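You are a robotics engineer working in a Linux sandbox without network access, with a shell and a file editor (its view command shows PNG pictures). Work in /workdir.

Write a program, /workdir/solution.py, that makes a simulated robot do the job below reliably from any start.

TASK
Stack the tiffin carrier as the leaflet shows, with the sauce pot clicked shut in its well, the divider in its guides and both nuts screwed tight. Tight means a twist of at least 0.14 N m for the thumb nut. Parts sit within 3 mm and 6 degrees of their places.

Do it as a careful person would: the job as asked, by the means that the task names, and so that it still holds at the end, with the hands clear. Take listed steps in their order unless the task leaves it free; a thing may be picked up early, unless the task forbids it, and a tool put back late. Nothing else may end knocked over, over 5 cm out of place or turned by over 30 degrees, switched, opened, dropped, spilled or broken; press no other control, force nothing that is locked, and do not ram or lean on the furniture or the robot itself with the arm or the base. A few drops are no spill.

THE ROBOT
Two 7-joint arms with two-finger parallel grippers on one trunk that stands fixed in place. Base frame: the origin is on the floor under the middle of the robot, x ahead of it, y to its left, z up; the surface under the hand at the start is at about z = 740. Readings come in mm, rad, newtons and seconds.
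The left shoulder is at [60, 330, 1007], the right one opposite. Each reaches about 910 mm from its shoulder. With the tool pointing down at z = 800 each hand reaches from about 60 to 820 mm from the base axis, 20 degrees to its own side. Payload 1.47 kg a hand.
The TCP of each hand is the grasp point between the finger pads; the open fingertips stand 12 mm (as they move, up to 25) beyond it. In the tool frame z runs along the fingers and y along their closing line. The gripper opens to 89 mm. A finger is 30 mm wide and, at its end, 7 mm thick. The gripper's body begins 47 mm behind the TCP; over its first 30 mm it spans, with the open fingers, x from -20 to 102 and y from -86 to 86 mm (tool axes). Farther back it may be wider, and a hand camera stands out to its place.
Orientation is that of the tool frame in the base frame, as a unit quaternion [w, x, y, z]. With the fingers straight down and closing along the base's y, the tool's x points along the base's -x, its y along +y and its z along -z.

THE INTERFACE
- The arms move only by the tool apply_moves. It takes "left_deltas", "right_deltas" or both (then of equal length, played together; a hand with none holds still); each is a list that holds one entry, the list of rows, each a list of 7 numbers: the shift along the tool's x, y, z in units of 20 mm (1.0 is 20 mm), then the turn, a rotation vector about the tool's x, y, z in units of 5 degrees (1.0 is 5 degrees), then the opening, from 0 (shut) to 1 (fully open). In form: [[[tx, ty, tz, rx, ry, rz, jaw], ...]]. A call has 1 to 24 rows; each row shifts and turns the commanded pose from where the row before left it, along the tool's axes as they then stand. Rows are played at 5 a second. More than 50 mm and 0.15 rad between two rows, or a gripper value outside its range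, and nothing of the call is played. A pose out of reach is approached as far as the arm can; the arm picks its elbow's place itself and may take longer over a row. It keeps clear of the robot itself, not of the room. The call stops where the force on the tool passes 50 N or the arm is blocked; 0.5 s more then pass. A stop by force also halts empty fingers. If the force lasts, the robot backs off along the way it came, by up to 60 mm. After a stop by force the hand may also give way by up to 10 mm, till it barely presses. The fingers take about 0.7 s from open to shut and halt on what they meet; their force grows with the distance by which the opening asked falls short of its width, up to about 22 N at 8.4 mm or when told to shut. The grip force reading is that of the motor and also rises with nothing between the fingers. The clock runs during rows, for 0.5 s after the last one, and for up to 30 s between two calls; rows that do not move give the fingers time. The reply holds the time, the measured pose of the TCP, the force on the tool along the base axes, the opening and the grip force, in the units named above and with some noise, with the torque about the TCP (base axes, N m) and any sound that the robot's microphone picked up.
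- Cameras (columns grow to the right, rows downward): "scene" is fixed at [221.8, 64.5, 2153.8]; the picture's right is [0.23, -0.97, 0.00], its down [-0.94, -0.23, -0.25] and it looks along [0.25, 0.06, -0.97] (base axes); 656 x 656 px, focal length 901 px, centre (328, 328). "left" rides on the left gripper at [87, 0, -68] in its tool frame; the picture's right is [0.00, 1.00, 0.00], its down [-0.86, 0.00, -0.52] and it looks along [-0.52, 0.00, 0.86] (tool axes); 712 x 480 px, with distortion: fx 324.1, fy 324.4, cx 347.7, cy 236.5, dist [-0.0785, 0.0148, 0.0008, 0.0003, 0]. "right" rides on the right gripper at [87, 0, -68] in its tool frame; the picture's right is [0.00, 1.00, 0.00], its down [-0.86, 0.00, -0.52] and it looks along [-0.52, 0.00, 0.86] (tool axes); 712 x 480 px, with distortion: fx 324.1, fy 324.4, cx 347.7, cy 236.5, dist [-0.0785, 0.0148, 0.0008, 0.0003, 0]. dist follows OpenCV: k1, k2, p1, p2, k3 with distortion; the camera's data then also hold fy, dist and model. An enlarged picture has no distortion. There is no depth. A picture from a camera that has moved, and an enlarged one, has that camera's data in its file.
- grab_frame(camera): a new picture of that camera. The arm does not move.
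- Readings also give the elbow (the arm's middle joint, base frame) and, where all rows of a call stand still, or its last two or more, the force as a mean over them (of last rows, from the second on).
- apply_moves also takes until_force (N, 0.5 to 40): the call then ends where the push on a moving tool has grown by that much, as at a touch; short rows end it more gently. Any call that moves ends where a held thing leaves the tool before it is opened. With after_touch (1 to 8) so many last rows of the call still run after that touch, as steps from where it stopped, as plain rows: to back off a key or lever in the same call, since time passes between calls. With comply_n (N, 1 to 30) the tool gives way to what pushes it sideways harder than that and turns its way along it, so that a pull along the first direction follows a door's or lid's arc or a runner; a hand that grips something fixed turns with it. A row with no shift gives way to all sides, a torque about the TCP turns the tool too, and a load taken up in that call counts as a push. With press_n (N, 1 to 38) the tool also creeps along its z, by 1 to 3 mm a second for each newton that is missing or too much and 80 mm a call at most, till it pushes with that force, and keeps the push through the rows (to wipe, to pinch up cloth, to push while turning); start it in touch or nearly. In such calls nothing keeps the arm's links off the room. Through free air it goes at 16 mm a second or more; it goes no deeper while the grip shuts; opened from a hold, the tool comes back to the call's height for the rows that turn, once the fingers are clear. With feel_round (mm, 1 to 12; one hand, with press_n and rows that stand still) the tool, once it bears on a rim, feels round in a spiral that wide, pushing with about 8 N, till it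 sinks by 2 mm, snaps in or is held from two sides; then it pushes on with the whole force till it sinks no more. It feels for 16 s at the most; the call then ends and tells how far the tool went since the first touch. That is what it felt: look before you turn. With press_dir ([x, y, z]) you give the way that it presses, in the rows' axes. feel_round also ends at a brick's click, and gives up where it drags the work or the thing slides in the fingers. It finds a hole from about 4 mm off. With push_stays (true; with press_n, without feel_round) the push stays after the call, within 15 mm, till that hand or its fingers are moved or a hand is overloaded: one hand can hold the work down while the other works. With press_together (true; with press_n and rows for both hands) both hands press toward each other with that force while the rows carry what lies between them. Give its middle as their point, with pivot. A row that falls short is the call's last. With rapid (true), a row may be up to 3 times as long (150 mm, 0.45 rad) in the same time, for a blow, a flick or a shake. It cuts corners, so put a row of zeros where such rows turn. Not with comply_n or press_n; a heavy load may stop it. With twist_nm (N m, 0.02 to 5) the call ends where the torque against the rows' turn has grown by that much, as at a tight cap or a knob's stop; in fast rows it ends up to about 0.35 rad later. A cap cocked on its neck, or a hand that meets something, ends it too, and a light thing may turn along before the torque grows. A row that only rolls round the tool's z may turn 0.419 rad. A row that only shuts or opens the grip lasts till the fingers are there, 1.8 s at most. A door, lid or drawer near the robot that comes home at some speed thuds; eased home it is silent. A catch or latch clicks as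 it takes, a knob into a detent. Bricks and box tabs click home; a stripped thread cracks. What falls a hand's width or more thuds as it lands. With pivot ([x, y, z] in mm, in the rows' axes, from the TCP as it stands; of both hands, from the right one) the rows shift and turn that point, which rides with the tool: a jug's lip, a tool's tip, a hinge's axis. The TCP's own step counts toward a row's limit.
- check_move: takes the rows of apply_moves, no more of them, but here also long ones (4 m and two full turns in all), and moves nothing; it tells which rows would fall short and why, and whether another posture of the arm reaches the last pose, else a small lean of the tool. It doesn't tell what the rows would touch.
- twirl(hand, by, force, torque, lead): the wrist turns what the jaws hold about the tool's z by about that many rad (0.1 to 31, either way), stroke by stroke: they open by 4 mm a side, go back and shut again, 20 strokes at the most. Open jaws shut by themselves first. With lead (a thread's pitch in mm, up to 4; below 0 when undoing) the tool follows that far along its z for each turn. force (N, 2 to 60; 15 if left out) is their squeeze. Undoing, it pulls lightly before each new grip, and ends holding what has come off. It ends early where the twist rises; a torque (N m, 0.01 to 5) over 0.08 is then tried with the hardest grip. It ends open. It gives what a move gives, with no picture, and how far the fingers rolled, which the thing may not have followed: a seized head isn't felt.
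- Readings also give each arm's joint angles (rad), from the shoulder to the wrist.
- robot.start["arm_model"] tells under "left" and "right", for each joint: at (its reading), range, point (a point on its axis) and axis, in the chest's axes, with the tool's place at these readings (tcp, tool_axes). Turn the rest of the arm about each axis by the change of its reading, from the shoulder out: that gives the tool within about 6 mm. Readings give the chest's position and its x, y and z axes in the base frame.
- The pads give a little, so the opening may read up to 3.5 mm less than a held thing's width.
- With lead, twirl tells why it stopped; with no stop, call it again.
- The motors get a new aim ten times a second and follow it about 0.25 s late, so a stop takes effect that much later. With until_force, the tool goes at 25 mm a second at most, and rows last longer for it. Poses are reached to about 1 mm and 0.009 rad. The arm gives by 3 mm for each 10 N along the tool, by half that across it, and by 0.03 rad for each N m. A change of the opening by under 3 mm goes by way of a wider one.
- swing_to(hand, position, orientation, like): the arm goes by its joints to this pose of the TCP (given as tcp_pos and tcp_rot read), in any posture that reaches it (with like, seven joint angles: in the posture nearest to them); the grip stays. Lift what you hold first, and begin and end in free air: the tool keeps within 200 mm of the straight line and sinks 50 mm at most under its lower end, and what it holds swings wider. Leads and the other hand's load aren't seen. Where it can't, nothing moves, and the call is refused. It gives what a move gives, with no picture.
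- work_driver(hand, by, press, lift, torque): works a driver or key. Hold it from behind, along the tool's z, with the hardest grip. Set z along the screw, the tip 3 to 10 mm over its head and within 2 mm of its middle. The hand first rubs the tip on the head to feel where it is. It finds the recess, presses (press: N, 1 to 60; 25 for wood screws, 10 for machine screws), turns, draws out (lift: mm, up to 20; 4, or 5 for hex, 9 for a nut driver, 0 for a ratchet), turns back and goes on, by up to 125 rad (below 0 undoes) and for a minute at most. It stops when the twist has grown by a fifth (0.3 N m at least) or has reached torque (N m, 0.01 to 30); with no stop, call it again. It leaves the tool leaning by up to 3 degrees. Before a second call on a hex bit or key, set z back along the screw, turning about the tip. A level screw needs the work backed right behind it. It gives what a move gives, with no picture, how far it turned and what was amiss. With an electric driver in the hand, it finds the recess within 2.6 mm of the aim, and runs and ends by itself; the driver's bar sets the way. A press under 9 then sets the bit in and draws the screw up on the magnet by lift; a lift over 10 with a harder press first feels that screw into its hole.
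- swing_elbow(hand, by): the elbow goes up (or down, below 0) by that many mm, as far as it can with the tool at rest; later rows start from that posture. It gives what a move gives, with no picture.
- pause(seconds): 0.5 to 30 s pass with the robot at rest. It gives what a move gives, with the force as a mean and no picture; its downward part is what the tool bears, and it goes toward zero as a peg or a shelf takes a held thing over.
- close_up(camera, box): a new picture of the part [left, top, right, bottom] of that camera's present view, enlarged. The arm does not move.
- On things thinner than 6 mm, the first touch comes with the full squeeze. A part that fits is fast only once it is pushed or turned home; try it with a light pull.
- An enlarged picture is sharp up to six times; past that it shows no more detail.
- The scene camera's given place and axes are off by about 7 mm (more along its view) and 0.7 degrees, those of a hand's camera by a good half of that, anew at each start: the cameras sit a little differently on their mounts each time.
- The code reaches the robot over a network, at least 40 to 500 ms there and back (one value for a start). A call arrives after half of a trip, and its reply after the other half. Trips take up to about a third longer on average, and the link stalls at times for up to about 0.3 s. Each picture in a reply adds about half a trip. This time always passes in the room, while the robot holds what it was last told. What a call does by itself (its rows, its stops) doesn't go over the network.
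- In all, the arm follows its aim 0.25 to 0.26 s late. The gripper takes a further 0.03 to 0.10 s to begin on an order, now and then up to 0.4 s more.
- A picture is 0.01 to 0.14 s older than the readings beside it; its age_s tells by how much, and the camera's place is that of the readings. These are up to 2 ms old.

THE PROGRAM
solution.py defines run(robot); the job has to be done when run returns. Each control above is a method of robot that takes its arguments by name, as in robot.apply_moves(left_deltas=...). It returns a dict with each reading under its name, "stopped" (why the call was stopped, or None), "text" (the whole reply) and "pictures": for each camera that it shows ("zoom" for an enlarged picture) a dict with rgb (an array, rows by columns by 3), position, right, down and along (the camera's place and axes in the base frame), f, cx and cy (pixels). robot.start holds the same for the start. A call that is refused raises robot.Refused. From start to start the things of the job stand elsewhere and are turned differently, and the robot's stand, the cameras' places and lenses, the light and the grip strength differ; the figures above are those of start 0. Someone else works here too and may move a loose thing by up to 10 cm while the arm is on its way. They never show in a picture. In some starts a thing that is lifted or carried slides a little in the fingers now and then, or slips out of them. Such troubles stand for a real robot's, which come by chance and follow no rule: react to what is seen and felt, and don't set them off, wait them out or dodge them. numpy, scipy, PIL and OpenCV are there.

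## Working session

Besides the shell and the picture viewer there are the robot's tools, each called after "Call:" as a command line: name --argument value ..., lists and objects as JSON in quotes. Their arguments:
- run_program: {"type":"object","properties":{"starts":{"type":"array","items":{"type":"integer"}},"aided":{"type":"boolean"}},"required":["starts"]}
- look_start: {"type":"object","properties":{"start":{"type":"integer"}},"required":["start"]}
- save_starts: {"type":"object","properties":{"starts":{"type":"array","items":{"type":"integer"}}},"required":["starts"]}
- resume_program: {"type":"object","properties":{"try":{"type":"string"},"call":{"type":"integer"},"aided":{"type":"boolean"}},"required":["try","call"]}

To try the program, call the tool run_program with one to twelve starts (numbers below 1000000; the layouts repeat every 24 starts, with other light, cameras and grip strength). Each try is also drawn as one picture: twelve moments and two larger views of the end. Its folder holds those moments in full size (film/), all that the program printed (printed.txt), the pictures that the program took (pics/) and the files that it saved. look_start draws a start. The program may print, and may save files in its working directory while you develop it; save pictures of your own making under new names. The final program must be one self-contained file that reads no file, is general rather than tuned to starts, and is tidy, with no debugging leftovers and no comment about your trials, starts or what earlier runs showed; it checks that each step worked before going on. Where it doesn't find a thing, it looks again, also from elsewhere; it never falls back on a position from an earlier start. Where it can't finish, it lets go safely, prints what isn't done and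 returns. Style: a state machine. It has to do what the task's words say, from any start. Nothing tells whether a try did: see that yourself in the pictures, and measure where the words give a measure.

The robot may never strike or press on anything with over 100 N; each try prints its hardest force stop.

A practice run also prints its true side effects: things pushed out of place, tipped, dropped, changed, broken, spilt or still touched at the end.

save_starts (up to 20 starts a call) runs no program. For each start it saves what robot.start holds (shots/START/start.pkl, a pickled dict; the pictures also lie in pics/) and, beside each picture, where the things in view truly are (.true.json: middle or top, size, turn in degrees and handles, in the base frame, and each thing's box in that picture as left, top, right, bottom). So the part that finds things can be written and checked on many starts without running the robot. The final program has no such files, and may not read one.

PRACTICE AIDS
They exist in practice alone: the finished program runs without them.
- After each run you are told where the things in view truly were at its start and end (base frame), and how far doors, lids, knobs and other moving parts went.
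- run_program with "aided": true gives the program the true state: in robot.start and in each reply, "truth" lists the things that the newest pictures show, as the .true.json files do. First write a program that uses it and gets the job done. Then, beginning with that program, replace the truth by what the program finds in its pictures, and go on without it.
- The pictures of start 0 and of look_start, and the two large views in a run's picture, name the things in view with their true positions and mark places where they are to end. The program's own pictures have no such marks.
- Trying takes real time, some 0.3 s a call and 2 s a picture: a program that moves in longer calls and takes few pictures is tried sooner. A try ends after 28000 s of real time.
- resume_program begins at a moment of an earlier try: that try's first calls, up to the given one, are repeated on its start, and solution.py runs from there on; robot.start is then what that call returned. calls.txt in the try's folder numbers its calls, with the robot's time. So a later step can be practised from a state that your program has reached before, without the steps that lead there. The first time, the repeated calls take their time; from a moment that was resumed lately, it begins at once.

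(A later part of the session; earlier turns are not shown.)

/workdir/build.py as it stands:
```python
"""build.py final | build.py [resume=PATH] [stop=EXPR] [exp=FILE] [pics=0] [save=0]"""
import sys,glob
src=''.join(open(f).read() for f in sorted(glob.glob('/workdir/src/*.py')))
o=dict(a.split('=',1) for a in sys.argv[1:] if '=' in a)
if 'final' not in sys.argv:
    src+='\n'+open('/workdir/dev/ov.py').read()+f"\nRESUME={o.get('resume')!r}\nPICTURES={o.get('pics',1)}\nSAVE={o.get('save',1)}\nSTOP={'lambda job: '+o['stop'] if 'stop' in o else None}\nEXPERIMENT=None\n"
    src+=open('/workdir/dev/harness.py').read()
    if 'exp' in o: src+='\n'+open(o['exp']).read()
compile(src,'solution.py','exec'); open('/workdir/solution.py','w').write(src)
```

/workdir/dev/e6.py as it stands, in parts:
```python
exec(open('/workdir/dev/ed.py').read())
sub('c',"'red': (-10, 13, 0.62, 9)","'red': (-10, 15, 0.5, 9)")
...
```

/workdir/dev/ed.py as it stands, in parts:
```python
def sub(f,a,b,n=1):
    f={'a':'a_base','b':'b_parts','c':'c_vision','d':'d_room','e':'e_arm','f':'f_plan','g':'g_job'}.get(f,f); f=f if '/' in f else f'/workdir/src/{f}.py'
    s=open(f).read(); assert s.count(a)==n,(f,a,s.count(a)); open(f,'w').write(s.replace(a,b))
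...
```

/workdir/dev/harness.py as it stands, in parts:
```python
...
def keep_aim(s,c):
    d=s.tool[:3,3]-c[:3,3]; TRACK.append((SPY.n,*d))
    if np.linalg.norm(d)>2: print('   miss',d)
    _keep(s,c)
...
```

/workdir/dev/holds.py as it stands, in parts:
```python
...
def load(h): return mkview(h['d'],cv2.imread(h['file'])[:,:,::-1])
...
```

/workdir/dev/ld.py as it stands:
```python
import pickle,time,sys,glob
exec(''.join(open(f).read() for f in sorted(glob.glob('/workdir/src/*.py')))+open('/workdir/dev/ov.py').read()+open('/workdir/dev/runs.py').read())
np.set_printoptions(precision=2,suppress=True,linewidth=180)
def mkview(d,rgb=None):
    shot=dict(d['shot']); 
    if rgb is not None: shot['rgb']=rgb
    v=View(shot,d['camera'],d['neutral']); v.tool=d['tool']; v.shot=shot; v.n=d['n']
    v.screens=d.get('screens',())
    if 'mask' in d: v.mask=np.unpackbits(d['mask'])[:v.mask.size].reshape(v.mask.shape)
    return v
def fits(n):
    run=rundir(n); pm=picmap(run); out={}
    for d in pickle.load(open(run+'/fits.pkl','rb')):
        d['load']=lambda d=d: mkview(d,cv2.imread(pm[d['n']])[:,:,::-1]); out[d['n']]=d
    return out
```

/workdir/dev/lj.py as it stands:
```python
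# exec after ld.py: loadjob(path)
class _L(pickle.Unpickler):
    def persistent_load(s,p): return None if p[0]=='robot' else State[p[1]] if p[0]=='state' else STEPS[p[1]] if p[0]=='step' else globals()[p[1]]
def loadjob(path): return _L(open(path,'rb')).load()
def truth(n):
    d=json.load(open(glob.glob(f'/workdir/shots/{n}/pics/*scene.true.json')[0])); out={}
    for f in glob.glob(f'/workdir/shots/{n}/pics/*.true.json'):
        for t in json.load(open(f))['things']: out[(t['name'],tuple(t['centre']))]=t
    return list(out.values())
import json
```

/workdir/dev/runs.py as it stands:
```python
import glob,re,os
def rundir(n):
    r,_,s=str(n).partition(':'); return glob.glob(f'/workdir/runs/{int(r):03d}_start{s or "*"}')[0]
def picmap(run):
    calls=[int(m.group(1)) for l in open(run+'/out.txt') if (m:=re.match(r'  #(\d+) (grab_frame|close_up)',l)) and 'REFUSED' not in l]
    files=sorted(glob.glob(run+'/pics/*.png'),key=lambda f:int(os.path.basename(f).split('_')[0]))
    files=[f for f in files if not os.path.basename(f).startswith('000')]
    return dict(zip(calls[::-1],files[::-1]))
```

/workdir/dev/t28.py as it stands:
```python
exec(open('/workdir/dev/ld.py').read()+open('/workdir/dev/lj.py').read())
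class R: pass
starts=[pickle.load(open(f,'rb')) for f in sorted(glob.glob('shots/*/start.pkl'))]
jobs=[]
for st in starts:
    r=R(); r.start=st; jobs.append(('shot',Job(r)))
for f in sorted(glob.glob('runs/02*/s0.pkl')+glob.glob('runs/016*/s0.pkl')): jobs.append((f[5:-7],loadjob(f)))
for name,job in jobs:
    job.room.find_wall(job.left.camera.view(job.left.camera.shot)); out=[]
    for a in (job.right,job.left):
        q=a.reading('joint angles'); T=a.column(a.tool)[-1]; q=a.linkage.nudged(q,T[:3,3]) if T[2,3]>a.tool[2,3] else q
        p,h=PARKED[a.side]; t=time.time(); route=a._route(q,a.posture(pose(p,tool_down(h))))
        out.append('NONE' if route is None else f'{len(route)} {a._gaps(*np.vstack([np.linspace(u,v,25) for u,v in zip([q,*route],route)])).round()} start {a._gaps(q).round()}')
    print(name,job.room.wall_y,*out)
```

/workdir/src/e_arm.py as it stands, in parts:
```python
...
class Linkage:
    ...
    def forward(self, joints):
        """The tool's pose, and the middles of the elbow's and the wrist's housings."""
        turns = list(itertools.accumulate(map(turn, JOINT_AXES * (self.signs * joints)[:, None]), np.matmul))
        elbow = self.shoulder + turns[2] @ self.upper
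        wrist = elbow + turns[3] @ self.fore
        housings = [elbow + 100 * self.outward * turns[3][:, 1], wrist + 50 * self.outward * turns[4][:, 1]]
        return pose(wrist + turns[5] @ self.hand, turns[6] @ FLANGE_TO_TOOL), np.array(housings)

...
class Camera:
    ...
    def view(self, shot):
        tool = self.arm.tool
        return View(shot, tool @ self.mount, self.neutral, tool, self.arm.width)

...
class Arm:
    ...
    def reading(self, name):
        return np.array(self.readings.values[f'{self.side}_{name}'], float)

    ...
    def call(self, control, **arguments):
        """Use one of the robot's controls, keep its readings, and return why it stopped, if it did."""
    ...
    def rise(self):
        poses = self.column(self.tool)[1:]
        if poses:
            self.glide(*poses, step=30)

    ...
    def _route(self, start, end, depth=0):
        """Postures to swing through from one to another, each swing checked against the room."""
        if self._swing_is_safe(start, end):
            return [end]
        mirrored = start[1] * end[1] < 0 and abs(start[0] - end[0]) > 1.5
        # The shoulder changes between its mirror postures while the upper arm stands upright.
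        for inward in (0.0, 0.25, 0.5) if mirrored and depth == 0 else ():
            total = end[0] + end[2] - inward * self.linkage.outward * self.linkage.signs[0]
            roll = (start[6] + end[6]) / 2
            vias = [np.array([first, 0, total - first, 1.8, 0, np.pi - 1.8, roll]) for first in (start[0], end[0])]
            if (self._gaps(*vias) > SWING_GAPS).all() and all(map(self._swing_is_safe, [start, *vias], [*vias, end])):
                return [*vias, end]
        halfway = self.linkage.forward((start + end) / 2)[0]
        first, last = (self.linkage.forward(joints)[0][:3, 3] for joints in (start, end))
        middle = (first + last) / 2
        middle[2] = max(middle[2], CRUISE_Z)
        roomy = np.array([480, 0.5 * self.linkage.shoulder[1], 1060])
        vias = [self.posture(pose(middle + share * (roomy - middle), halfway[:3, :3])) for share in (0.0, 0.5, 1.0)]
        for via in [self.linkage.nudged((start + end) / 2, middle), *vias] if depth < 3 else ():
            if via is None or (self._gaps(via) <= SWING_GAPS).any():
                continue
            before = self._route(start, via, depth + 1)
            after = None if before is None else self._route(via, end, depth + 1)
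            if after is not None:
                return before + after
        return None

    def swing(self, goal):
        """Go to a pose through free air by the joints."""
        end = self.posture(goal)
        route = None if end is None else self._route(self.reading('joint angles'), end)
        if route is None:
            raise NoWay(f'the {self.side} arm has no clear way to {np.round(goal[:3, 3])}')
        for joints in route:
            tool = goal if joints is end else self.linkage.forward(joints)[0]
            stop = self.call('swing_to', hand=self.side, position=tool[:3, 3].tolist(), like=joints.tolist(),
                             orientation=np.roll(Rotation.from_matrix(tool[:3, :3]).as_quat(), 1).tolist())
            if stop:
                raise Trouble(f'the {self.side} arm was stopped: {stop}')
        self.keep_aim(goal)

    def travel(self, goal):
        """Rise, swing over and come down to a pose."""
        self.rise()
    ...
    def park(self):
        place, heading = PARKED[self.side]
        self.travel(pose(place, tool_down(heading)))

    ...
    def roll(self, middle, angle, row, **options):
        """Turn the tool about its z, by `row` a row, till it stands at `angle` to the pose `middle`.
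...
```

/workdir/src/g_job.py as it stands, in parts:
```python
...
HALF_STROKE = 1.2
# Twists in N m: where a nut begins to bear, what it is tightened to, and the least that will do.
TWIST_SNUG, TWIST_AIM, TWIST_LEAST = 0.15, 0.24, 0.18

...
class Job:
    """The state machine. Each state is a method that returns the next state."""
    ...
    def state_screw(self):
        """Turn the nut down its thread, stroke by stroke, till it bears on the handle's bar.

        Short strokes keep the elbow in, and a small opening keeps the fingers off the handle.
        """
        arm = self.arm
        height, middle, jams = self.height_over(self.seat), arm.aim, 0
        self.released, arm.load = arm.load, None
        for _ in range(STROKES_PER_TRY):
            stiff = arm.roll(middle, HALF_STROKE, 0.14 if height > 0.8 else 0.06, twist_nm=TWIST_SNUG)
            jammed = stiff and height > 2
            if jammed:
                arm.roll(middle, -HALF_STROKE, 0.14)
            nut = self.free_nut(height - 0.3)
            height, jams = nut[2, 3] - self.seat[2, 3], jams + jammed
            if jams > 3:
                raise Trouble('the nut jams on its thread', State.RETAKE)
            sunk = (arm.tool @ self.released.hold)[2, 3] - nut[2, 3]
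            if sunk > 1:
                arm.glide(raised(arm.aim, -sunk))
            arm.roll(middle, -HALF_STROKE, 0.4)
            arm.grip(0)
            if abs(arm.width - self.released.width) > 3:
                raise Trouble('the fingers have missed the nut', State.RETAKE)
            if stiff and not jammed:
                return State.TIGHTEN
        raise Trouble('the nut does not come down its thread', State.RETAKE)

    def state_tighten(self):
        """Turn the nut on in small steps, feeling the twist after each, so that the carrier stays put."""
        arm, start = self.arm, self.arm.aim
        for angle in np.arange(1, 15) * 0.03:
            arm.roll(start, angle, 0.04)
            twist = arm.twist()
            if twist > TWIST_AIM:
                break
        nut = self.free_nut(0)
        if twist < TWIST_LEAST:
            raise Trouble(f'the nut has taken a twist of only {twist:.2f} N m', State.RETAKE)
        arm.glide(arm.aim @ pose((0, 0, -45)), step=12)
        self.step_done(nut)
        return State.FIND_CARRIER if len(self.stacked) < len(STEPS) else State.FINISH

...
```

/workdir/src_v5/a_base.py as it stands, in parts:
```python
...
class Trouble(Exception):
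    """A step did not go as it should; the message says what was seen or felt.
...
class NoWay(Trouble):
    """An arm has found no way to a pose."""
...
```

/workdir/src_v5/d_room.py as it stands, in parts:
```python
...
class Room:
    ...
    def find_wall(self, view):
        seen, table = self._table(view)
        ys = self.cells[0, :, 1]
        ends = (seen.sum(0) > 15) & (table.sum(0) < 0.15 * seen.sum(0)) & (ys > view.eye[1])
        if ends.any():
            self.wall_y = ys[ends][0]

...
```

```bash
cd /workdir; python3 - <<'E'
import pickle,glob,numpy as np
np.set_printoptions(precision=2,suppress=True,linewidth=200)
fs=sorted(glob.glob('shots/*/start.pkl'),key=lambda f:int(f.split('/')[1]))
s=pickle.load(open(fs[0],'rb'))
for side in('left','right'):
    m=s['arm_model'][side]; print(side,np.array(m['range']).T, np.array(m['at']))
print(s['text'][-1500:])
for f in fs:
    s=pickle.load(open(f,'rb')); print(f.split('/')[1],np.array(s['left_joint angles']),np.array(s['right_joint angles']),s['left_tcp_pos'])
E
grep -h "POSTURE" runs/02[01]*/out.txt | head; grep -n "swing" runs/022_start50/calls.txt | cut -c1-300
```

```text
left [[-3.05 -2.02 -3.05 -0.05 -3.05 -1.66 -3.05]
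 [ 3.05  2.06  3.05  3.16  3.05  3.11  3.05]] [-1.06 -0.54  0.77  2.2   0.37  1.36  2.69]
right [[-3.05 -2.02 -3.05 -0.05 -3.05 -1.66 -3.05]
 [ 3.05  2.06  3.05  3.16  3.05  3.11  3.05]] [ 0.54  0.02  0.07  1.85 -0.    1.26 -2.54]
t: 0.0
left_tcp_pos: [429.9, 368.1, 1031.5]
left_tcp_rot: [0.0, 0.0, 1.0, 0.0]
left_wrist_force: [-0.4, 0.9, 0.2]
left_ft_torque: [-0.01, 0.0, 0.01]
left_width: 89.0
left_grasp_force: 0.2
left_joint angles: [-1.058, -0.539, 0.766, 2.199, 0.374, 1.365, 2.695]
left_elbow: [34.2, 206.0, 1280.0]
right_tcp_pos: [459.7, -54.6, 1022.0]
right_tcp_rot: [0.0, 0.0, 1.0, 0.0]
right_wrist_force: [-0.2, 0.2, 0.2]
right_ft_torque: [-0.01, 0.01, -0.05]
right_width: 88.5
right_grasp_force: 0.0
right_joint angles: [0.538, 0.023, 0.066, 1.855, -0.002, 1.264, -2.538]
right_elbow: [111.3, -297.7, 1298.0]
chest position: [0.1, 0.0, 1006.9]
chest axes: [[1.0, 0.0004, 0.0], [-0.0004, 1.0, 0.0], [0.0, 0.0, 1.0]]
0 [-1.06 -0.54  0.77  2.2   0.37  1.36  2.69] [ 0.54  0.02  0.07  1.85 -0.    1.26 -2.54] [429.9, 368.1, 1031.5]
1 [-0.71 -0.56  0.48  2.27  0.26  1.39  2.8 ] [ 0.28  0.06  0.36  1.82 -0.02  1.27 -2.5 ] [396.2, 358.3, 1043.2]
2 [-0.49 -0.12  0.35  1.97  0.04  1.28  2.99] [ 0.43  0.12  0.25  1.85 -0.03  1.17 -2.46] [502.1, 380.1, 1034.6]
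3 [ 0.39 -0.45 -0.1   2.16 -0.04  1.43 -2.83] [ 0.47 -0.04  0.09  1.86  0.    1.33 -2.59] [395.5, 239.7, 1075.4]
4 [-1.15 -0.64  0.62  2.21  0.36  1.48  2.48] [ 0.2   0.31  0.45  1.58 -0.14  1.28 -2.47] [381.4, 428.6, 1061.9]
5 [-1.01 -0.61  0.81  2.26  0.44  1.36  2.75] [-0.84 -0.28  0.26  2.01  0.07  1.4   2.54] [423.2, 325.5, 1016.8]
6 [-0.42 -0.23  0.22  2.17  0.05  1.19  2.92] [ 0.56 -0.1  -0.05  2.07 -0.01  1.18 -2.63] [463.5, 402.2, 1001.4]
7 [-0.97 -0.42  0.7   2.16  0.28  1.32  2.76] [ 0.44  0.24  0.26  1.49 -0.06  1.42 -2.44] [444.1, 381.6, 1031.0]
8 [ 0.83 -0.19 -0.71  2.05 -0.13  1.24 -2.97] [ 0.65 -0.14  0.06  1.91  0.01  1.37 -2.43] [495.1, 302.6, 1016.5]
9 [ 0.43 -0.28 -0.26  2.15 -0.07  1.26 -2.95] [-0.85 -0.27  0.26  1.97  0.07  1.44  2.53] [455.5, 278.7, 1025.7]
10 [ 0.4  -0.24 -0.3   2.1  -0.07  1.28 -3.01] [ 0.64 -0.14  0.07  1.89  0.01  1.39 -2.43] [468.4, 302.3, 1032.7]
11 [ 0.46 -0.4  -0.12  2.09 -0.05  1.45 -2.79] [ 0.6  -0.11 -0.09  1.97 -0.01  1.29 -2.62] [405.3, 223.4, 1086.2]
12 [ 0.37 -0.47 -0.1   2.17 -0.04  1.45 -2.86] [ 0.74 -0.14 -0.23  1.99 -0.03  1.28 -2.62] [389.2, 250.2, 1080.1]
13 [-1.27 -0.35  0.83  2.02  0.26  1.37  2.62] [-0.86 -0.28  0.46  2.2   0.13  1.2   2.67] [456.4, 449.9, 1052.7]
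14 [ 0.64 -0.24 -0.44  2.19 -0.11  1.18 -2.88] [ 1.46 -0.3  -0.87  1.99 -0.23  1.35 -2.48] [463.7, 264.6, 996.4]
15 [-0.78 -0.6   0.46  2.2   0.26  1.5   2.73] [ 0.53  0.01  0.07  1.8  -0.    1.33 -2.54] [381.1, 374.1, 1079.2]
16 [ 0.39 -0.45 -0.1   2.22 -0.04  1.37 -2.83] [ 0.48  0.    0.1   1.98  0.    1.17 -2.57] [395.8, 239.9, 1054.4]
17 [ 0.34 -0.48 -0.08  2.14 -0.04  1.48 -2.87] [ 0.71 -0.22 -0.04  1.93 -0.01  1.43 -2.47] [387.0, 253.5, 1089.7]
18 [-0.99 -0.58  0.84  2.23  0.43  1.34  2.8 ] [ 0.65 -0.14  0.06  1.94  0.01  1.34 -2.43] [432.4, 313.3, 1015.7]
19 [-1.2  -0.64  0.79  2.05  0.43  1.58  2.63] [ 0.62  0.16  0.09  1.53 -0.02  1.45 -2.44] [421.6, 359.8, 1090.5]
20 [-0.87 -0.81  0.68  2.22  0.47  1.6   2.8 ] [ 0.28  0.05  0.26  1.74 -0.01  1.35 -2.6 ] [371.1, 276.2, 1071.8]
21 [-0.99 -0.48  0.78  2.25  0.35  1.26  2.77] [ 0.62 -0.18  0.06  1.9   0.01  1.42 -2.46] [439.0, 354.5, 1002.5]
22 [-1.05 -0.36  0.89  2.1   0.29  1.29  2.87] [ 0.43  0.01  0.08  1.8  -0.    1.33 -2.63] [474.8, 339.4, 1020.6]
23 [ 0.31 -0.52 -0.08  2.21 -0.04  1.45 -2.9 ] [ 0.62 -0.18  0.07  1.9   0.01  1.42 -2.46] [380.0, 264.4, 1077.0]
1:1 2.3 s swing_to
3:3 5.9 s swing_to
4:4 10.3 s swing_to
5:5 15.8 s swing_to
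6:6 17.6 s swing_to
```

```bash
cd /workdir; cat > dev/x9.py <<'E'
def exp(job):
    job.room.find_wall(job.left.camera.view(job.left.camera.shot)); job.right.park(); a=job.left; a.rise(); q0=a.reading('joint angles'); print('Q0',q0)
    def go(q):
        q=np.array(q,float); T=a.linkage.forward(q)[0]
        try: a.call('swing_to',hand='left',position=T[:3,3].tolist(),like=q.tolist(),orientation=np.roll(Rotation.from_matrix(T[:3,:3]).as_quat(),1).tolist())
        except Trouble as e: print('!!',e)
        print('   want',q,'got',a.reading('joint angles'))
    def post(first,q2,total=0.35,el=1.8,roll=0.9): return [first,q2,total-first,el,0,np.pi-el,roll]
    go(post(q0[0],0))
    go(post(1.9,0.1))
    go(post(-1.2,-0.1))
    go(post(1.9,0,el=1.9))
    go(post(-1.2,0,el=1.8))
    go(post(0.3,0,el=1.9))
    go(post(1.9,0,el=1.8))
    go(post(1.9,0.3))
    go(post(-1.2,-0.1))
    go(post(0.3,0.05))
    go(post(1.9,0.1))
EXPERIMENT=exp
E
python3 build.py exp=dev/x9.py pics=0 save=0; python3 - <<'E'
exec(open('/workdir/dev/ld.py').read())
import pickle
class R: pass
r=R(); r.start=pickle.load(open('/workdir/shots/0/start.pkl','rb')); j=Job(r); a=j.left
np.set_printoptions(precision=2,suppress=True)
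print(a.linkage.signs)
def post(first,q2,total=0.35,el=1.8,roll=0.9): return np.array([first,q2,total-first,el,0,np.pi-el,roll])
for q in (post(-1.2,0),post(1.9,0.1),post(1.9,0.3),post(.3,0.05),post(-1.2,-.1)): print(a.linkage.forward(q)[0][:3,3],a.linkage.forward(q)[1][:,1])
s=np.array([-1.27,0,1.35,1.8,0,1.34,.91]); e=np.array([2.57,0.8,-2.75,2.37,0.28,1.53,-0.8])
for q in np.linspace(s,e,9): print(q,a.linkage.forward(q)[0][:3,3])
E
```

```text
[-1.  1. -1.  1. -1.  1. -1.]
[ 510.64  165.55 1050.77] [405.93 238.63]
[ 509.24  161.45 1049.55] [377.78 210.98]
[ 506.59  153.7  1045.86] [319.81 155.59]
[ 512.16  165.08 1026.77] [401.63 234.49]
[ 509.03  161.42 1051.55] [378.2  211.32]
[-1.27  0.    1.35  1.8   0.    1.34  0.91] [ 538.57  291.65 1050.89]
[-0.79  0.1   0.84  1.87  0.04  1.36  0.7 ] [514.33 300.36 990.01]
[-0.31  0.2   0.33  1.94  0.07  1.39  0.48] [477.67 304.22 912.27]
[ 0.17  0.3  -0.19  2.01  0.11  1.41  0.27] [430.74 317.77 850.56]
[ 0.65  0.4  -0.7   2.08  0.14  1.44  0.06] [391.94 345.26 830.34]
[ 1.13  0.5  -1.21  2.16  0.18  1.46 -0.16] [375.08 370.11 858.84]
[ 1.61  0.6  -1.72  2.23  0.21  1.48 -0.37] [371.5  372.03 923.55]
[ 2.09  0.7  -2.24  2.3   0.25  1.51 -0.59] [359.97 350.24 999.52]
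[ 2.57  0.8  -2.75  2.37  0.28  1.53 -0.8 ] [ 331.89  322.38 1061.19]
```

Call:
run_program --starts '[49,3]'

```text
start 49: the program ran to its end; ended at 38 s after 14 calls; force stops 0; side effects: none; picture: runs/023_start49/film.png
truly, at the start (base frame, mm): tiffin frame middle [641.0, 176.0, 832.0], turned -97.0 degrees; green tiffin tin middle [422.0, 373.0, 762.0], turned 34.0 degrees; yellow tiffin tin middle [736.0, 388.0, 762.0], turned -107.0 degrees; pink tiffin tin middle [495.0, -118.0, 762.0], turned 130.0 degrees; divider middle [766.0, 188.0, 761.0], turned -86.0 degrees; sauce pot middle [404.0, 157.0, 752.0], turned 170.0 degrees; tiffin lid middle [751.0, 0.0, 752.0], turned -95.0 degrees; tiffin handle middle [790.0, -142.0, 761.0], turned -1.0 degrees; sauce pot stopper middle [423.0, 46.0, 747.0], turned -160.0 degrees; thumb nut middle [617.0, 11.0, 748.0], turned 87.0 degrees; thumb nut middle [531.0, 155.0, 748.0], turned -166.0 degrees; pink hood middle [560.0, -255.0, 763.0], turned -90.0 degrees; teal hood middle [645.0, -255.0, 763.0], turned -90.0 degrees; pink collar middle [560.0, -340.0, 749.0], turned -90.0 degrees; yellow hood middle [730.0, -255.0, 763.0], turned -90.0 degrees; teal collar middle [645.0, -340.0, 749.0], turned -90.0 degrees
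truly, at the end (base frame, mm): tiffin frame middle [641.0, 176.0, 832.0], turned -97.0 degrees; green tiffin tin middle [422.0, 373.0, 762.0], turned 34.0 degrees; yellow tiffin tin middle [736.0, 388.0, 762.0], turned -107.0 degrees; pink tiffin tin middle [495.0, -118.0, 762.0], turned 130.0 degrees; divider middle [766.0, 188.0, 761.0], turned -86.0 degrees; sauce pot middle [404.0, 157.0, 752.0], turned 170.0 degrees; tiffin lid middle [751.0, 0.0, 752.0], turned -95.0 degrees; tiffin handle middle [790.0, -142.0, 761.0], turned -1.0 degrees; sauce pot stopper middle [423.0, 46.0, 747.0], turned -160.0 degrees; thumb nut middle [617.0, 11.0, 748.0], turned 87.0 degrees; thumb nut middle [531.0, 155.0, 748.0], turned -166.0 degrees; divider holder middle [766.0, 188.0, 748.0], turned -86.0 degrees; pink baby bottle middle [560.0, -425.0, 796.0], turned -90.0 degrees; pink collar middle [560.0, -340.0, 749.0], turned -90.0 degrees

start 3: the program ran to its end; ended at 37 s after 12 calls; force stops 0; side effects: none; picture: runs/023_start3/film.png
truly, at the start (base frame, mm): tiffin frame middle [614.0, 142.0, 832.0], turned -103.0 degrees; green tiffin tin middle [599.0, 359.0, 762.0], turned -91.0 degrees; yellow tiffin tin middle [742.0, 349.0, 762.0], turned 84.0 degrees; pink tiffin tin middle [427.0, -111.0, 762.0], turned -70.0 degrees; divider middle [744.0, 185.0, 761.0], turned -76.0 degrees; sauce pot middle [481.0, 286.0, 752.0], turned -169.0 degrees; tiffin lid middle [677.0, -64.0, 752.0], turned -57.0 degrees; tiffin handle middle [846.0, -211.0, 761.0], turned 63.0 degrees; sauce pot stopper middle [427.0, 26.0, 747.0], turned 23.0 degrees; thumb nut middle [421.0, 229.0, 748.0], turned -63.0 degrees; thumb nut middle [407.0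, 167.0, 748.0], turned 179.0 degrees; pink hood middle [560.0, -255.0, 763.0], turned -90.0 degrees; teal hood middle [645.0, -255.0, 763.0], turned -90.0 degrees; pink collar middle [560.0, -340.0, 749.0], turned -90.0 degrees; yellow hood middle [730.0, -255.0, 763.0], turned -90.0 degrees; teal collar middle [645.0, -340.0, 749.0], turned -90.0 degrees
truly, at the end (base frame, mm): tiffin frame middle [614.0, 142.0, 832.0], turned -103.0 degrees; green tiffin tin middle [599.0, 359.0, 762.0], turned -91.0 degrees; yellow tiffin tin middle [742.0, 349.0, 762.0], turned 84.0 degrees; pink tiffin tin middle [427.0, -111.0, 762.0], turned -70.0 degrees; divider middle [744.0, 185.0, 761.0], turned -76.0 degrees; sauce pot middle [481.0, 286.0, 752.0], turned -169.0 degrees; tiffin lid middle [677.0, -64.0, 752.0], turned -57.0 degrees; tiffin handle middle [846.0, -211.0, 761.0], turned 63.0 degrees; sauce pot stopper middle [427.0, 26.0, 747.0], turned 23.0 degrees; thumb nut middle [421.0, 229.0, 748.0], turned -63.0 degrees; thumb nut middle [407.0, 167.0, 748.0], turned 179.0 degrees; divider holder middle [744.0, 185.0, 748.0], turned -76.0 degrees; pink baby bottle middle [560.0, -425.0, 796.0], turned -90.0 degrees; pink collar middle [560.0, -340.0, 749.0], turned -90.0 degrees
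```

```bash
cd /workdir; for s in runs/023*; do echo $s; sed 's/F\[.*M\[[^]]*\]//; s/POSTURE.*//' $s/out.txt | cut -c1-200; done
```

```text
runs/023_start3
  #1 2s swing r [269.5, -480.7, 1060.1] w88.6    
Q0 [ 0.39 -0.45 -0.1   2.16 -0.04  1.43 -2.83]
  #2 7s swing l [510.6, 165.4, 1050.8] w88.8    
   want [ 0.39  0.   -0.04  1.8   0.    1.34  0.9 ] got [ 0.3   0.    0.05  1.8  -0.    1.34  0.9 ]
  #3 10s swing l [509.4, 161.8, 1049.5] w88.8    
   want [ 1.9   0.1  -1.55  1.8   0.    1.34  0.9 ] got [ 1.87  0.09 -1.51  1.8  -0.01  1.34  0.91]
  #4 14s swing l [509.0, 162.0, 1051.5] w88.8    
   want [-1.2  -0.1   1.55  1.8   0.    1.34  0.9 ] got [-1.18 -0.11  1.52  1.8   0.01  1.34  0.89]
  #5 18s swing l [508.3, 166.2, 1015.9] w88.8    
   want [ 1.9   0.   -1.55  1.9   0.    1.24  0.9 ] got [ 0.91 -0.   -0.56  1.9   0.    1.24  0.9 ]
  #6 22s swing l [510.5, 165.5, 1051.0] w88.8    
   want [-1.2   0.    1.55  1.8   0.    1.34  0.9 ] got [ 0.9  -0.   -0.55  1.8   0.    1.34  0.9 ]
  #7 23s swing l [509.0, 165.8, 1015.1] w88.8    
   want [0.3  0.   0.05 1.9  0.   1.24 0.9 ] got [ 0.89  0.   -0.54  1.9   0.    1.24  0.9 ]
  #8 25s swing l [511.0, 165.4, 1050.8] w88.8    
   want [ 1.9   0.   -1.55  1.8   0.    1.34  0.9 ] got [ 0.88  0.   -0.53  1.8   0.    1.34  0.9 ]
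  #9 27s swing l [506.7, 153.3, 1045.9] w88.8    
   want [ 1.9   0.3  -1.55  1.8   0.    1.34  0.9 ] got [ 1.89  0.29 -1.54  1.8  -0.    1.34  0.9 ]
  #10 32s swing l [508.6, 161.3, 1052.2] w88.8   
   want [-1.2  -0.1   1.55  1.8   0.    1.34  0.9 ] got [-1.19 -0.11  1.53  1.8   0.01  1.34  0.89]
  #11 34s swing l [512.0, 165.4, 1027.3] w88.8   
   want [0.3  0.05 0.05 1.8  0.   1.34 0.9 ] got [ 0.25  0.05  0.1   1.8  -0.    1.34  0.9 ]
  #12 37s swing l [509.5, 161.5, 1049.6] w88.8   
   want [ 1.9   0.1  -1.55  1.8   0.    1.34  0.9 ] got [ 1.85  0.09 -1.5   1.8  -0.01  1.35  0.91]
runs/023_start49
  #1 1s apply2 r [456.5, -70.8, 1024.0] w88.6   
  #2 3s swing r [269.8, -479.8, 1060.1] w88.6    
  #3 4s apply2 l [469.0, 387.1, 1025.5] w88.7   
Q0 [-1.39 -0.51  1.03  2.09  0.44  1.36  2.62]
  #4 7s swing l [510.6, 165.4, 1051.1] w88.7    
   want [-1.39  0.    1.74  1.8   0.    1.34  0.9 ] got [-1.25 -0.01  1.6   1.8   0.01  1.34  0.89]
  #5 12s swing l [509.3, 160.9, 1049.8] w88.7    
   want [ 1.9   0.1  -1.55  1.8   0.    1.34  0.9 ] got [ 1.85  0.09 -1.5   1.79 -0.02  1.35  0.92]
  #6 16s swing l [508.7, 161.3, 1051.8] w88.7    
   want [-1.2  -0.1   1.55  1.8   0.    1.34  0.9 ] got [-1.16 -0.11  1.5   1.81  0.02  1.33  0.89]
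  #7 20s swing l [508.8, 166.6, 1016.0] w88.7    
   want [ 1.9   0.   -1.55  1.9   0.    1.24  0.9 ] got [ 1.31  0.   -0.96  1.9   0.    1.24  0.9 ]
  #8 23s swing l [511.0, 165.2, 1050.7] w88.7    
   want [-1.2   0.    1.55  1.8   0.    1.34  0.9 ] got [ 1.3   0.   -0.95  1.8   0.01  1.34  0.9 ]
  #9 25s swing l [508.8, 166.1, 1015.8] w88.7    
   want [0.3  0.   0.05 1.9  0.   1.24 0.9 ] got [ 1.29  0.   -0.94  1.9   0.01  1.24  0.9 ]
  #10 27s swing l [510.8, 165.7, 1051.2] w88.7    
   want [ 1.9   0.   -1.55  1.8   0.    1.34  0.9 ] got [ 1.28  0.   -0.93  1.8   0.    1.34  0.9 ]
  #11 28s swing l [506.6, 154.1, 1045.9] w88.7   
   want [ 1.9   0.3  -1.55  1.8   0.    1.34  0.9 ] got [ 1.9   0.29 -1.55  1.8  -0.01  1.34  0.91]
  #12 32s swing l [508.8, 161.5, 1052.3] w88.7   
   want [-1.2  -0.1   1.55  1.8   0.    1.34  0.9 ] got [-1.21 -0.11  1.55  1.8   0.01  1.35  0.89]
  #13 35s swing l [512.3, 164.7, 1026.9] w88.7   
   want [0.3  0.05 0.05 1.8  0.   1.34 0.9 ] got [ 0.2   0.05  0.16  1.8  -0.    1.34  0.9 ]
  #14 38s swing l [509.5, 161.3, 1050.1] w88.7   
   want [ 1.9   0.1  -1.55  1.8   0.    1.34  0.9 ] got [ 1.85  0.09 -1.49  1.79 -0.01  1.35  0.91]
```

```bash
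cd /workdir; cp -r src src_v6; cat dev/ed.py | head -20; python3 - <<'E'
exec(open('/workdir/dev/ed.py').read())
sub('e',"""        # The shoulder changes between its mirror postures while the upper arm stands upright.
""","""        # The shoulder changes between its mirror postures while the upper arm stands nearly upright.
""")
sub('e',"""            vias = [np.array([first, 0, total - first, 1.8, 0, np.pi - 1.8, roll]) for first in (start[0], end[0])]
""","""            vias = [np.array([first, np.copysign(0.1, second), total - first, 1.8, 0, np.pi - 1.8, roll])
                    for first, second in (start[:2], end[:2])]
""")
sub('e',"""                raise Trouble(f'the {self.side} arm was stopped: {stop}')
        self.keep_aim(goal)
""","""                raise Trouble(f'the {self.side} arm was stopped: {stop}')
            if joints is not end and np.abs(self.reading('joint angles') - joints).max() > 1:
                raise NoWay(f'the {self.side} arm has not taken the posture that its way needs')
        self.keep_aim(goal)
""")
sub('g',"TWIST_SNUG, TWIST_AIM, TWIST_LEAST = 0.15, 0.24, 0.18","TWIST_SNUG, TWIST_AIM, TWIST_LEAST = 0.15, 0.21, 0.165")
sub('g',"arm.roll(middle, HALF_STROKE, 0.14 if height > 0.8 else 0.06, twist_nm=TWIST_SNUG)","arm.roll(middle, HALF_STROKE, 0.14, twist_nm=TWIST_SNUG)")
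sub('g',"""        arm, start = self.arm, self.arm.aim
        for angle in np.arange(1, 15) * 0.03:
            arm.roll(start, angle, 0.04)
            twist = arm.twist()
""","""        arm, start, twist = self.arm, self.arm.aim, 0.0
        for angle in np.arange(1, 21) * 0.08:
            arm.roll(start, angle, 0.05)
            twist = max(twist, arm.twist())
""")
E
python3 dev/t28.py; cat dev/x7.py
```

```text
def sub(f,a,b,n=1):
    f={'a':'a_base','b':'b_parts','c':'c_vision','d':'d_room','e':'e_arm','f':'f_plan','g':'g_job'}.get(f,f); f=f if '/' in f else f'/workdir/src/{f}.py'
    s=open(f).read(); assert s.count(a)==n,(f,a,s.count(a)); open(f,'w').write(s.replace(a,b))
def between_marks(f,a,b,new):
    f={'a':'a_base','b':'b_parts','c':'c_vision','d':'d_room','e':'e_arm','f':'f_plan','g':'g_job'}.get(f,f); f=f if '/' in f else f'/workdir/src/{f}.py'
    s=open(f).read(); assert s.count(a)==1,(a,s.count(a)); i=s.index(a); j=s.index(b,i+1) if b else len(s); open(f,'w').write(s[:i]+new+s[j:])
shot 492.0 1 [460. 587.] start [460. 587.] 3 [37. 19.] start [37. 66.]
shot 492.0 1 [445. 573.] start [445. 573.] 3 [47. 36.] start [47. 67.]
shot 492.0 1 [447. 576.] start [447. 576.] 3 [94. -5.] start [103.  -5.]
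shot 500.0 1 [525. 648.] start [525. 648.] 3 [102.  -4.] start [190.  -4.]
shot 492.0 1 [526. 649.] start [526. 649.] 3 [ 94. -15.] start [155. -15.]
shot 604.0 1 [954. 874.] start [954. 926.] 3 [ 67. 104.] start [ 67. 104.]
shot 500.0 1 [552. 680.] start [552. 680.] 3 [102. -15.] start [146. -15.]
shot 500.0 1 [470. 596.] start [470. 596.] 3 [39. 44.] start [39. 65.]
shot 504.0 1 [490. 621.] start [490. 621.] 3 [106.  -2.] start [177.  -2.]
shot 496.0 1 [484. 612.] start [484. 612.] 3 [98. -9.] start [156.  -9.]
shot 496.0 1 [450. 579.] start [450. 579.] 3 [94. 23.] start [ 97. 119.]
shot 596.0 1 [503. 632.] start [503. 632.] 3 [ 83. 101.] start [149. 185.]
shot 500.0 1 [434. 567.] start [434. 567.] 5 [32. 16.] start [32. 36.]
shot 496.0 1 [489. 613.] start [489. 613.] 3 [94. 22.] start [133. 153.]
shot 496.0 1 [467. 596.] start [467. 596.] 3 [57. 23.] start [57. 86.]
shot 492.0 1 [500. 622.] start [500. 622.] 3 [66. 19.] start [66. 82.]
shot 496.0 1 [467. 596.] start [467. 596.] 3 [ 98. -10.] start [145. -10.]
shot 496.0 1 [492. 616.] start [492. 616.] 3 [98. -9.] start [170.  -9.]
shot 600.0 1 [537. 667.] start [537. 667.] 3 [ 76. 105.] start [ 84. 134.]
shot 492.0 1 [871. 763.] start [940. 828.] 3 [80. 19.] start [ 80. 107.]
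shot 492.0 1 [522. 649.] start [522. 649.] 3 [ 4. 17.] start [ 4. 17.]
shot 544.0 1 [456. 585.] start [456. 585.] 3 [75. 71.] start [75. 99.]
shot 488.0 1 [442. 571.] start [442. 571.] 3 [ 90. -23.] start [ 98. -23.]
shot 500.0 1 [879. 771.] start [952. 836.] 3 [102.   1.] start [134.   1.]
016_start18 496.0 1 [450. 579.] start [450. 579.] 3 [94. 23.] start [ 97. 119.]
016_start19 596.0 1 [503. 632.] start [503. 632.] 3 [ 83. 101.] start [149. 185.]
016_start20 496.0 1 [489. 613.] start [489. 613.] 3 [94. 22.] start [133. 153.]
016_start21 496.0 1 [467. 596.] start [467. 596.] 3 [57. 23.] start [57. 86.]
016_start22 492.0 1 [500. 622.] start [500. 622.] 3 [66. 19.] start [66. 82.]
016_start23 496.0 1 [467. 596.] start [467. 596.] 3 [ 98. -10.] start [145. -10.]
016_start28 596.0 1 [529. 661.] start [529. 661.] 3 [56. 99.] start [56. 99.]
016_start33 496.0 1 [534. 664.] start [534. 664.] 3 [62. 39.] start [62. 53.]
016_start34 492.0 1 [449. 578.] start [449. 578.] 3 [90. 18.] start [110. 124.]
016_start37 600.0 2 [485. 617.] start [485. 617.] 3 [ 54. 102.] start [ 54. 102.]
016_start40 496.0 1 [464. 593.] start [464. 593.] 3 [ 98. -13.] start [121. -13.]
016_start8 488.0 1 [442. 571.] start [442. 571.] 3 [ 90. -23.] start [ 98. -23.]
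020_start23 496.0 1 [467. 596.] start [467. 596.] 3 [ 98. -10.] start [145. -10.]
020_start37 600.0 2 [485. 617.] start [485. 617.] 3 [ 54. 102.] start [ 54. 102.]
020_start40 496.0 1 [464. 593.] start [464. 593.] 3 [ 98. -13.] start [121. -13.]
020_start48 496.0 1 [875. 759.] start [927. 798.] 3 [81. 23.] start [ 81. 100.]
020_start49 504.0 1 [490. 621.] start [490. 621.] 3 [32. 32.] start [32. 77.]
020_start50 492.0 1 [434. 562.] start [434. 562.] 3 [85. 19.] start [ 85. 112.]
020_start51 496.0 1 [505. 629.] start [505. 629.] 3 [98. -9.] start [132.  -9.]
020_start52 596.0 1 [502. 632.] start [502. 632.] 3 [45. 85.] start [45. 85.]
020_start53 500.0 1 [499. 622.] start [499. 622.] 3 [102.  -6.] start [180.  -6.]
020_start54 492.0 1 [509. 632.] start [509. 632.] 1 [23. 95.] start [23. 95.]
020_start55 544.0 1 [506. 635.] start [506. 635.] 3 [13. 49.] start [13. 49.]
020_start57 496.0 1 [501. 628.] start [501. 628.] 3 [70. 23.] start [70. 99.]
021_start48 496.0 1 [875. 759.] start [927. 798.] 3 [81. 23.] start [ 81. 100.]
021_start49 504.0 1 [490. 621.] start [490. 621.] 3 [32. 32.] start [32. 77.]
# practice only (aided): who turns when the nut is tightened
def probe(job,tag,n=2):
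    a=job.arm; v=[]
    for _ in range(n): a.call('pause',seconds=0.5); v.append(a.reading('ft_torque')[2])
    SPY.grab_frame(camera='left'); nut=true_of(NUT,job.seat[:3,3]); fr=true_of(FRAME,job.seat[:3,3]); h=true_of(HANDLE,job.seat[:3,3])
    g=lambda t,k='yaw': t[k] if t else np.nan
    print(f'PROBE {tag} hand {yaw_of(a.tool)/DEG:.1f} nut {g(nut)} frame {g(fr)} handle {g(h)} rel {wrap(g(nut)-g(fr),360)} M {np.mean(v):.3f} w {a.width} grip {a.reading("grasp_force")} z {g(nut,"centre")}')
    return g(nut)-g(fr)
def regrip(job,middle,at):
    a=job.arm; a.grip(31); a.roll(middle,at,0.4); a.grip(0)
def run_down(job,limit):
    arm=job.arm; height,middle=job.height_over(job.seat),arm.aim; job.released,arm.load=arm.load,None
    for _ in range(30):
        stiff=arm.roll(middle,HALF_STROKE,0.14 if height>0.8 else 0.06,twist_nm=TWIST_SNUG)
        if height<1.5: probe(job,f'stroke stiff={stiff}')
        nut=job.free_nut(height-0.3); height=nut[2,3]-job.seat[2,3]; print('HEIGHT',height)
        sunk=(arm.tool@job.released.hold)[2,3]-nut[2,3]
        if sunk>1: arm.glide(raised(arm.aim,-sunk))
        arm.roll(middle,-HALF_STROKE,0.4); arm.grip(0)
        if stiff or height<limit: return middle
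def undo(job,middle,n=16):
    regrip(job,middle,0.8); probe(job,'shut')
    for k in range(1,n+1): job.arm.roll(middle,0.8-0.06*k,0.07); probe(job,'undo')
def loosen(job,middle):
    regrip(job,middle,0.8); job.arm.roll(middle,-0.6,0.06); probe(job,'loosened'); regrip(job,middle,-1.2)
def twirl(job,**k):
    job.arm.call('twirl',hand='left',lead=1.0,**k); job.arm.opening=job.arm.width; probe(job,f'twirl{k}',1)
def screw(job):
    arm=job.arm
    if len(job.stacked)==8:
        middle=run_down(job,0.25); rels=[]
        for _ in range(4):
            for a in np.arange(-11,13)*0.1:
                arm.roll(middle,a,0.06); rels.append(probe(job,'inc'))
                if len(rels)>10 and abs(wrap(rels[-1]-rels[-11],360))<3: break
            else: regrip(job,middle,-1.2); continue
            break
        undo(job,middle); regrip(job,middle,-1.2)
        arm.roll(middle,1.2,0.14,twist_nm=0.15); probe(job,'fast stop'); regrip(job,middle,-1.2)
        arm.roll(middle,0,0.06,twist_nm=0.15); probe(job,'slow stop'); regrip(job,middle,-1.2)
        arm.roll(middle,-0.4,0.06); probe(job,'plain 0.8'); regrip(job,middle,-1.2)
        arm.roll(middle,-0.4,0.14); probe(job,'fast plain 0.8')
        loosen(job,middle); arm.roll(middle,1.2,0.06,twist_nm=0.12); probe(job,'slow stop 0.12'); regrip(job,middle,-1.2)
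        for _ in range(5): arm.roll(arm.aim,0.25,0.06); probe(job,'short 0.25'); arm.grip(31); arm.grip(0)
    else:
        middle=run_down(job,-5); regrip(job,middle,0); probe(job,'shut')
        twirl(job,by=1.5,force=15,torque=0.22); twirl(job,by=1.5,force=15,torque=0.22)
        undo(job,middle); regrip(job,middle,0)
        twirl(job,by=3,force=15,torque=0.22); twirl(job,by=1,force=60,torque=0.3)
        arm.grip(0)
    nut=job.free_nut(0); arm.glide(arm.aim@pose((0,0,-45)),step=12); job.step_done(nut)
    return State.FIND_CARRIER if len(job.stacked)<len(STEPS) else State.FINISH
Job.state_screw=screw
```

```bash
cd /workdir; cat src/b_parts.py
```

```text
# --------------------------------------------------------------------------------------- parts

POST_X, POST_RADIUS, POST_TOP = 69.0, 3.0, 184.0
PLATE_TOP = 8.0
TIN_HEIGHT, TIN_INSIDE, TIN_OUTSIDE, EAR_TOP = 45.0, 54.0, 56.3, 40.0
TIN_PITCH, TIN_FLOOR = 41.0, 4.0
HOLE_RADIUS = 4.25
BAR_TOP = 3.5
THREAD_RUN = 6.7


@dataclass
class Edge:
    """Points on a visible edge, its direction, the way off the part, and the part's colour there."""
    points: np.ndarray
    along: np.ndarray
    outward: np.ndarray
    colour: str


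def arc(radius, z, colour, count=40, span=(0.0, 2 * np.pi), x=0.0, hollow=False):
    points = ring(radius, z, count, *span)
    outward = unit(points * [1, 1, 0])
    return Edge(points + X_AXIS * x, np.cross(Z_AXIS, outward), -outward if hollow else outward, colour)


def segment(start, end, outward, colour, count=8):
    start, end = np.array(start, float), np.array(end, float)
    points = start + (np.arange(count)[:, None] + 0.5) / count * (end - start)
    return Edge(points, np.tile(unit(end - start), (count, 1)),
                np.tile(np.array(outward, float), (count, 1)), colour)


def facing(eye, radius, x=0.0):
    """The span of angles of an upright cylinder's side that the eye sees."""
    middle = np.arctan2(eye[1], eye[0] - x)
    half = np.arccos(min(1.0, radius / max(np.hypot(eye[0] - x, eye[1]), 1e-6)))
    return middle - half, middle + half


def flanks(eye, radius, bottom, top, colour, count, x=0.0):
    sides = [np.array([np.cos(a), np.sin(a), 0.0]) for a in facing(eye, radius, x)]
    return [segment(side * radius + [x, 0, bottom], side * radius + [x, 0, top], side, colour, count)
            for side in sides]


def cylinder(eye, radius, bottom, top, colour):
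    first, last = facing(eye, radius)
    edges = [arc(radius, top, colour, 36, (last, first + 2 * np.pi))]
    if last - first > 0.3:
        edges.append(arc(radius, bottom, colour, 24, (first, last)))
    if np.hypot(eye[0], eye[1]) > 0.4 * eye[2] + radius:
        edges += flanks(eye, radius, bottom, top, colour, 4)
    return edges


def lug(side, start, end, half_width, z, holed=True):
    """A flat steel end that reaches along x, with the post's hole in it."""
    edges = [segment([side * end, 1 - half_width, z], [side * end, half_width - 1, z],
                     X_AXIS * side, 'steel')]
    edges += [segment([side * start, y * half_width, z], [side * (end - 1), y * half_width, z],
                      Y_AXIS * y, 'steel') for y in (-1, 1)]
    if holed:
        edges.append(arc(HOLE_RADIUS, z, 'steel', 18, x=side * POST_X, hollow=True))
    return edges


def post_edges(eye, lowest, places=(-POST_X, POST_X)):
    edges = []
    for x in places:
        edges += flanks(eye, POST_RADIUS, lowest, POST_TOP - 3, 'any', 16, x)
        edges.append(arc(2, POST_TOP, 'any', 16, x=x))
    return edges


def frame_edges(eye):
    edges = [arc(60, 6.7, 'steel', 30, (a + 0.3, a + np.pi - 0.3)) for a in (0, np.pi)]
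    for side in (-1, 1):
        edges += lug(side, 62, 81, 13, 6, holed=False)
    return edges + post_edges(eye, 30)


def tin_edges(eye):
    edges = [arc(TIN_INSIDE, TIN_HEIGHT, 'cream', 80)]
    for side in (-1, 1):
        edges += lug(side, 61, 80, 11, EAR_TOP)
    return edges


def pot_edges(eye):
    return cylinder(eye, 18, 0, 25, 'orange') + [arc(16.5, 25, 'any', 36), arc(18, 25, 'any', 16, facing(eye, 24))]


def stopper_edges(eye):
    return cylinder(eye, 18, 6.3, 14.1, 'blue') + [arc(17.5, 14.6, 'any', 14, facing(eye, 24))]


def nut_edges(eye):
    return cylinder(eye, 12.5, 7, 17, 'gold') + [arc(3.35, 17, 'any', 14),
                                                 arc(12.5, 17, 'any', 14, facing(eye, 18))]


def lid_edges(eye):
    return cylinder(eye, 16.8, 11, 23.7, 'navy') + [arc(56, 6, 'cream', 70)]


def brow(eye, centre, radius, along, half, outward, colour):
    """The outline of a rounded edge that runs `half` mm either way from `centre`."""
    normal = unit(np.cross(along, eye - centre))
    normal *= np.sign(normal @ outward)
    middle = centre + radius * normal
    return segment(middle - half * along, middle + half * along, normal, colour, 12)


def handle_edges(eye):
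    edges = []
    for side in (-1, 1):
        hidden_to = side * (eye[0] + (side * 35.5 - eye[0]) * (eye[2] - BAR_TOP) / (eye[2] - 41))
        if hidden_to < 78:
            edges += lug(side, max(42, hidden_to), 81, 12, BAR_TOP, holed=hidden_to < 63)
        z = 39 if side * eye[1] < 9 else 31
        edges.append(brow(eye, np.array([0, side * 5, z]), 4, X_AXIS, 26, Y_AXIS * side, 'wood'))
        if side * eye[0] > 40:
            edges += [segment([side * x, -7, 39], [side * x, 7, 39], -X_AXIS * side, colour, 12)
                      for x, colour in ((32.5, 'steel'), (35.5, 'any'))]
        elif side * eye[0] < -20:
            edges.append(brow(eye, np.array([side * 28.5, 0, 39]), 4, Y_AXIS, 4.5, X_AXIS * side, 'wood'))
    return edges


def divider_edges(eye):
    """The outline of a plate; its lower edge, which stands in a slot, is left out."""
    edges = []
    for side in (-1, 1):
        if side * eye[1] < 1.5:
            edges.append(segment([-47, side * 1.5, 34], [47, side * 1.5, 34], Y_AXIS * side, 'red', 24))
        else:
            edges += [segment([end * 37, side * 1.5, 0], [end * 47, side * 1.5, 0], -Z_AXIS, 'red', 4)
                      for end in (-1, 1)]
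        if side * eye[0] < 49:
            edges.append(segment([side * 49, -1, 33.5], [side * 49, 1, 33.5], X_AXIS * side, 'red', 4))
        else:
            edges.append(segment([side * 49, -1, 0.5], [side * 49, 1, 0.5], X_AXIS * side, 'red', 4))
        for face in (-1, 1):
            end_seen, face_seen = side * eye[0] > 49, face * eye[1] > 1.5
            if end_seen != face_seen:
                edges.append(segment([side * 49, face * 1.5, 3], [side * 49, face * 1.5, 31],
                                     Y_AXIS * face if end_seen else X_AXIS * side, 'red'))
    return edges


@dataclass(frozen=True)
class Grip:
    """How to take a part: its width there, the fingertips' height, and spots as (x, y, heading)."""
    width: float
    tips: float
    spots: tuple
    margin: float = 9.0

    def tools(self, lean=0.0):
        """The tool's poses in the part's frame, the tips leaning out to the camera's side."""
        for x, y, heading in self.spots:
            rotation = tool_down(heading, lean, heading)
            ahead = min(9, 25 * np.sin(lean)) * np.cos(lean)
            tips = [x + ahead * np.cos(heading), y + ahead * np.sin(heading), self.tips + 15 * np.sin(lean)]
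            yield pose(tips - rotation[:, 2] * tip_reach(self.width), rotation)


def by_rim(*angles):
    spots = [(54.3 * np.cos(a), 54.3 * np.sin(a), a + side) for a in np.radians([*angles, *np.add(angles, 180)])
             for side in (-np.pi / 2, np.pi / 2)]
    return Grip(4.8, 24.0, tuple(spots))


def all_round(width, tips):
    return Grip(width, tips, tuple((0, 0, heading) for heading in np.arange(24) * 15 * DEG))


def across(width, tips, heading=0.0):
    return Grip(width, tips, ((0, 0, heading), (0, 0, heading + np.pi)))


@dataclass(frozen=True)
class Kind:
    """What is known of a part: its look, its bulk as upright cylinders (x, radius, top), its grips."""
    name: str
    colour: str
    edges: object
    bulk: tuple
    grips: tuple = ()
    round: bool = False

    @property
    def radius(self):
        return max(abs(x) + radius for x, radius, _ in self.bulk)

    @property
    def height(self):
        return max(top for _, _, top in self.bulk)

    @property
    def outline(self):
        """Points round the part, with a little to spare."""
        return np.vstack([ring(radius + 3, z, 12) + X_AXIS * x for x, radius, top in self.bulk for z in (0, top)])


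TIN_BULK = ((0, 57, 45), (-POST_X, 15, 40), (POST_X, 15, 40))
FRAME = Kind('frame', 'steel', frame_edges, ((0, 60, 8), (-POST_X, 16, 6), (POST_X, 16, 6),
                                             (-POST_X, 3, POST_TOP), (POST_X, 3, POST_TOP)))
GREEN_TIN = Kind('green tin', 'green', tin_edges, TIN_BULK, (by_rim(90),))
YELLOW_TIN = Kind('yellow tin', 'gold', tin_edges, TIN_BULK, (by_rim(62, 118),))
PINK_TIN = Kind('pink tin', 'pink', tin_edges, TIN_BULK, (by_rim(90),))
POT = Kind('sauce pot', 'orange', pot_edges, ((0, 18, 25),), (all_round(36, 10),), True)
STOPPER = Kind('stopper', 'blue', stopper_edges, ((0, 18, 15),), (all_round(36, 7.3),), True)
DIVIDER = Kind('divider', 'red', divider_edges, tuple((x, 6, 34) for x in range(-44, 45, 11)), (across(3, 17),))
LID = Kind('lid', 'navy', lid_edges, ((0, 56, 6), (0, 17, 24)), (all_round(33.6, 9),), True)
HANDLE = Kind('handle', 'wood', handle_edges,
              tuple((x, 14, 43 if abs(x) < 30 else 4) for x in range(-69, 70, 23)),
              (across(18, 24), across(71, 18, np.pi / 2)))
NUT = Kind('nut', 'gold', nut_edges, ((0, 12.5, 17),), (all_round(25, 7),), True)
TINS = (GREEN_TIN, YELLOW_TIN, PINK_TIN)


@dataclass(frozen=True)
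class Step:
    """One step of the leaflet: a part and its seat, in the frame's axes.

    The part is led to its seat by `guide`, which it first meets `entry` mm higher up. A tin's foot
    then has to find the tin that it `nests` in. `push` is the force that seats the part, and
    `leeway` how far over its seat it may then seem to be.
    """
    kind: Kind
    guide: Kind
    z: float
    entry: float
    nests: Kind = None
    x: float = 0.0
    yaw: float = 0.0
    push: float = 3.0
    leeway: float = 2.0


def tin_step(level):
    z = PLATE_TOP + level * TIN_PITCH
    return Step(TINS[level], FRAME, z, POST_TOP - z - EAR_TOP + 2.5, TINS[level - 1] if level else None)


LID_Z = PLATE_TOP + 3 * TIN_PITCH
HANDLE_Z = LID_Z + 24
NUT_Z = HANDLE_Z + 4.2
STEPS = (
    tin_step(0),
    Step(POT, GREEN_TIN, PLATE_TOP + TIN_FLOOR, 7),
    Step(STOPPER, POT, PLATE_TOP + TIN_FLOOR + 25 - 6.3, 6.3, push=14.0, leeway=1.3),
    tin_step(1),
    Step(DIVIDER, YELLOW_TIN, PLATE_TOP + TIN_PITCH + TIN_FLOOR, 29, yaw=np.pi / 2, leeway=12.0),
    tin_step(2),
    Step(LID, PINK_TIN, LID_Z, 4),
    Step(HANDLE, FRAME, HANDLE_Z, POST_TOP - HANDLE_Z),
    *(Step(NUT, FRAME, NUT_Z, POST_TOP - NUT_Z, x=x, push=5.0) for x in (-POST_X, POST_X)),
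)
```

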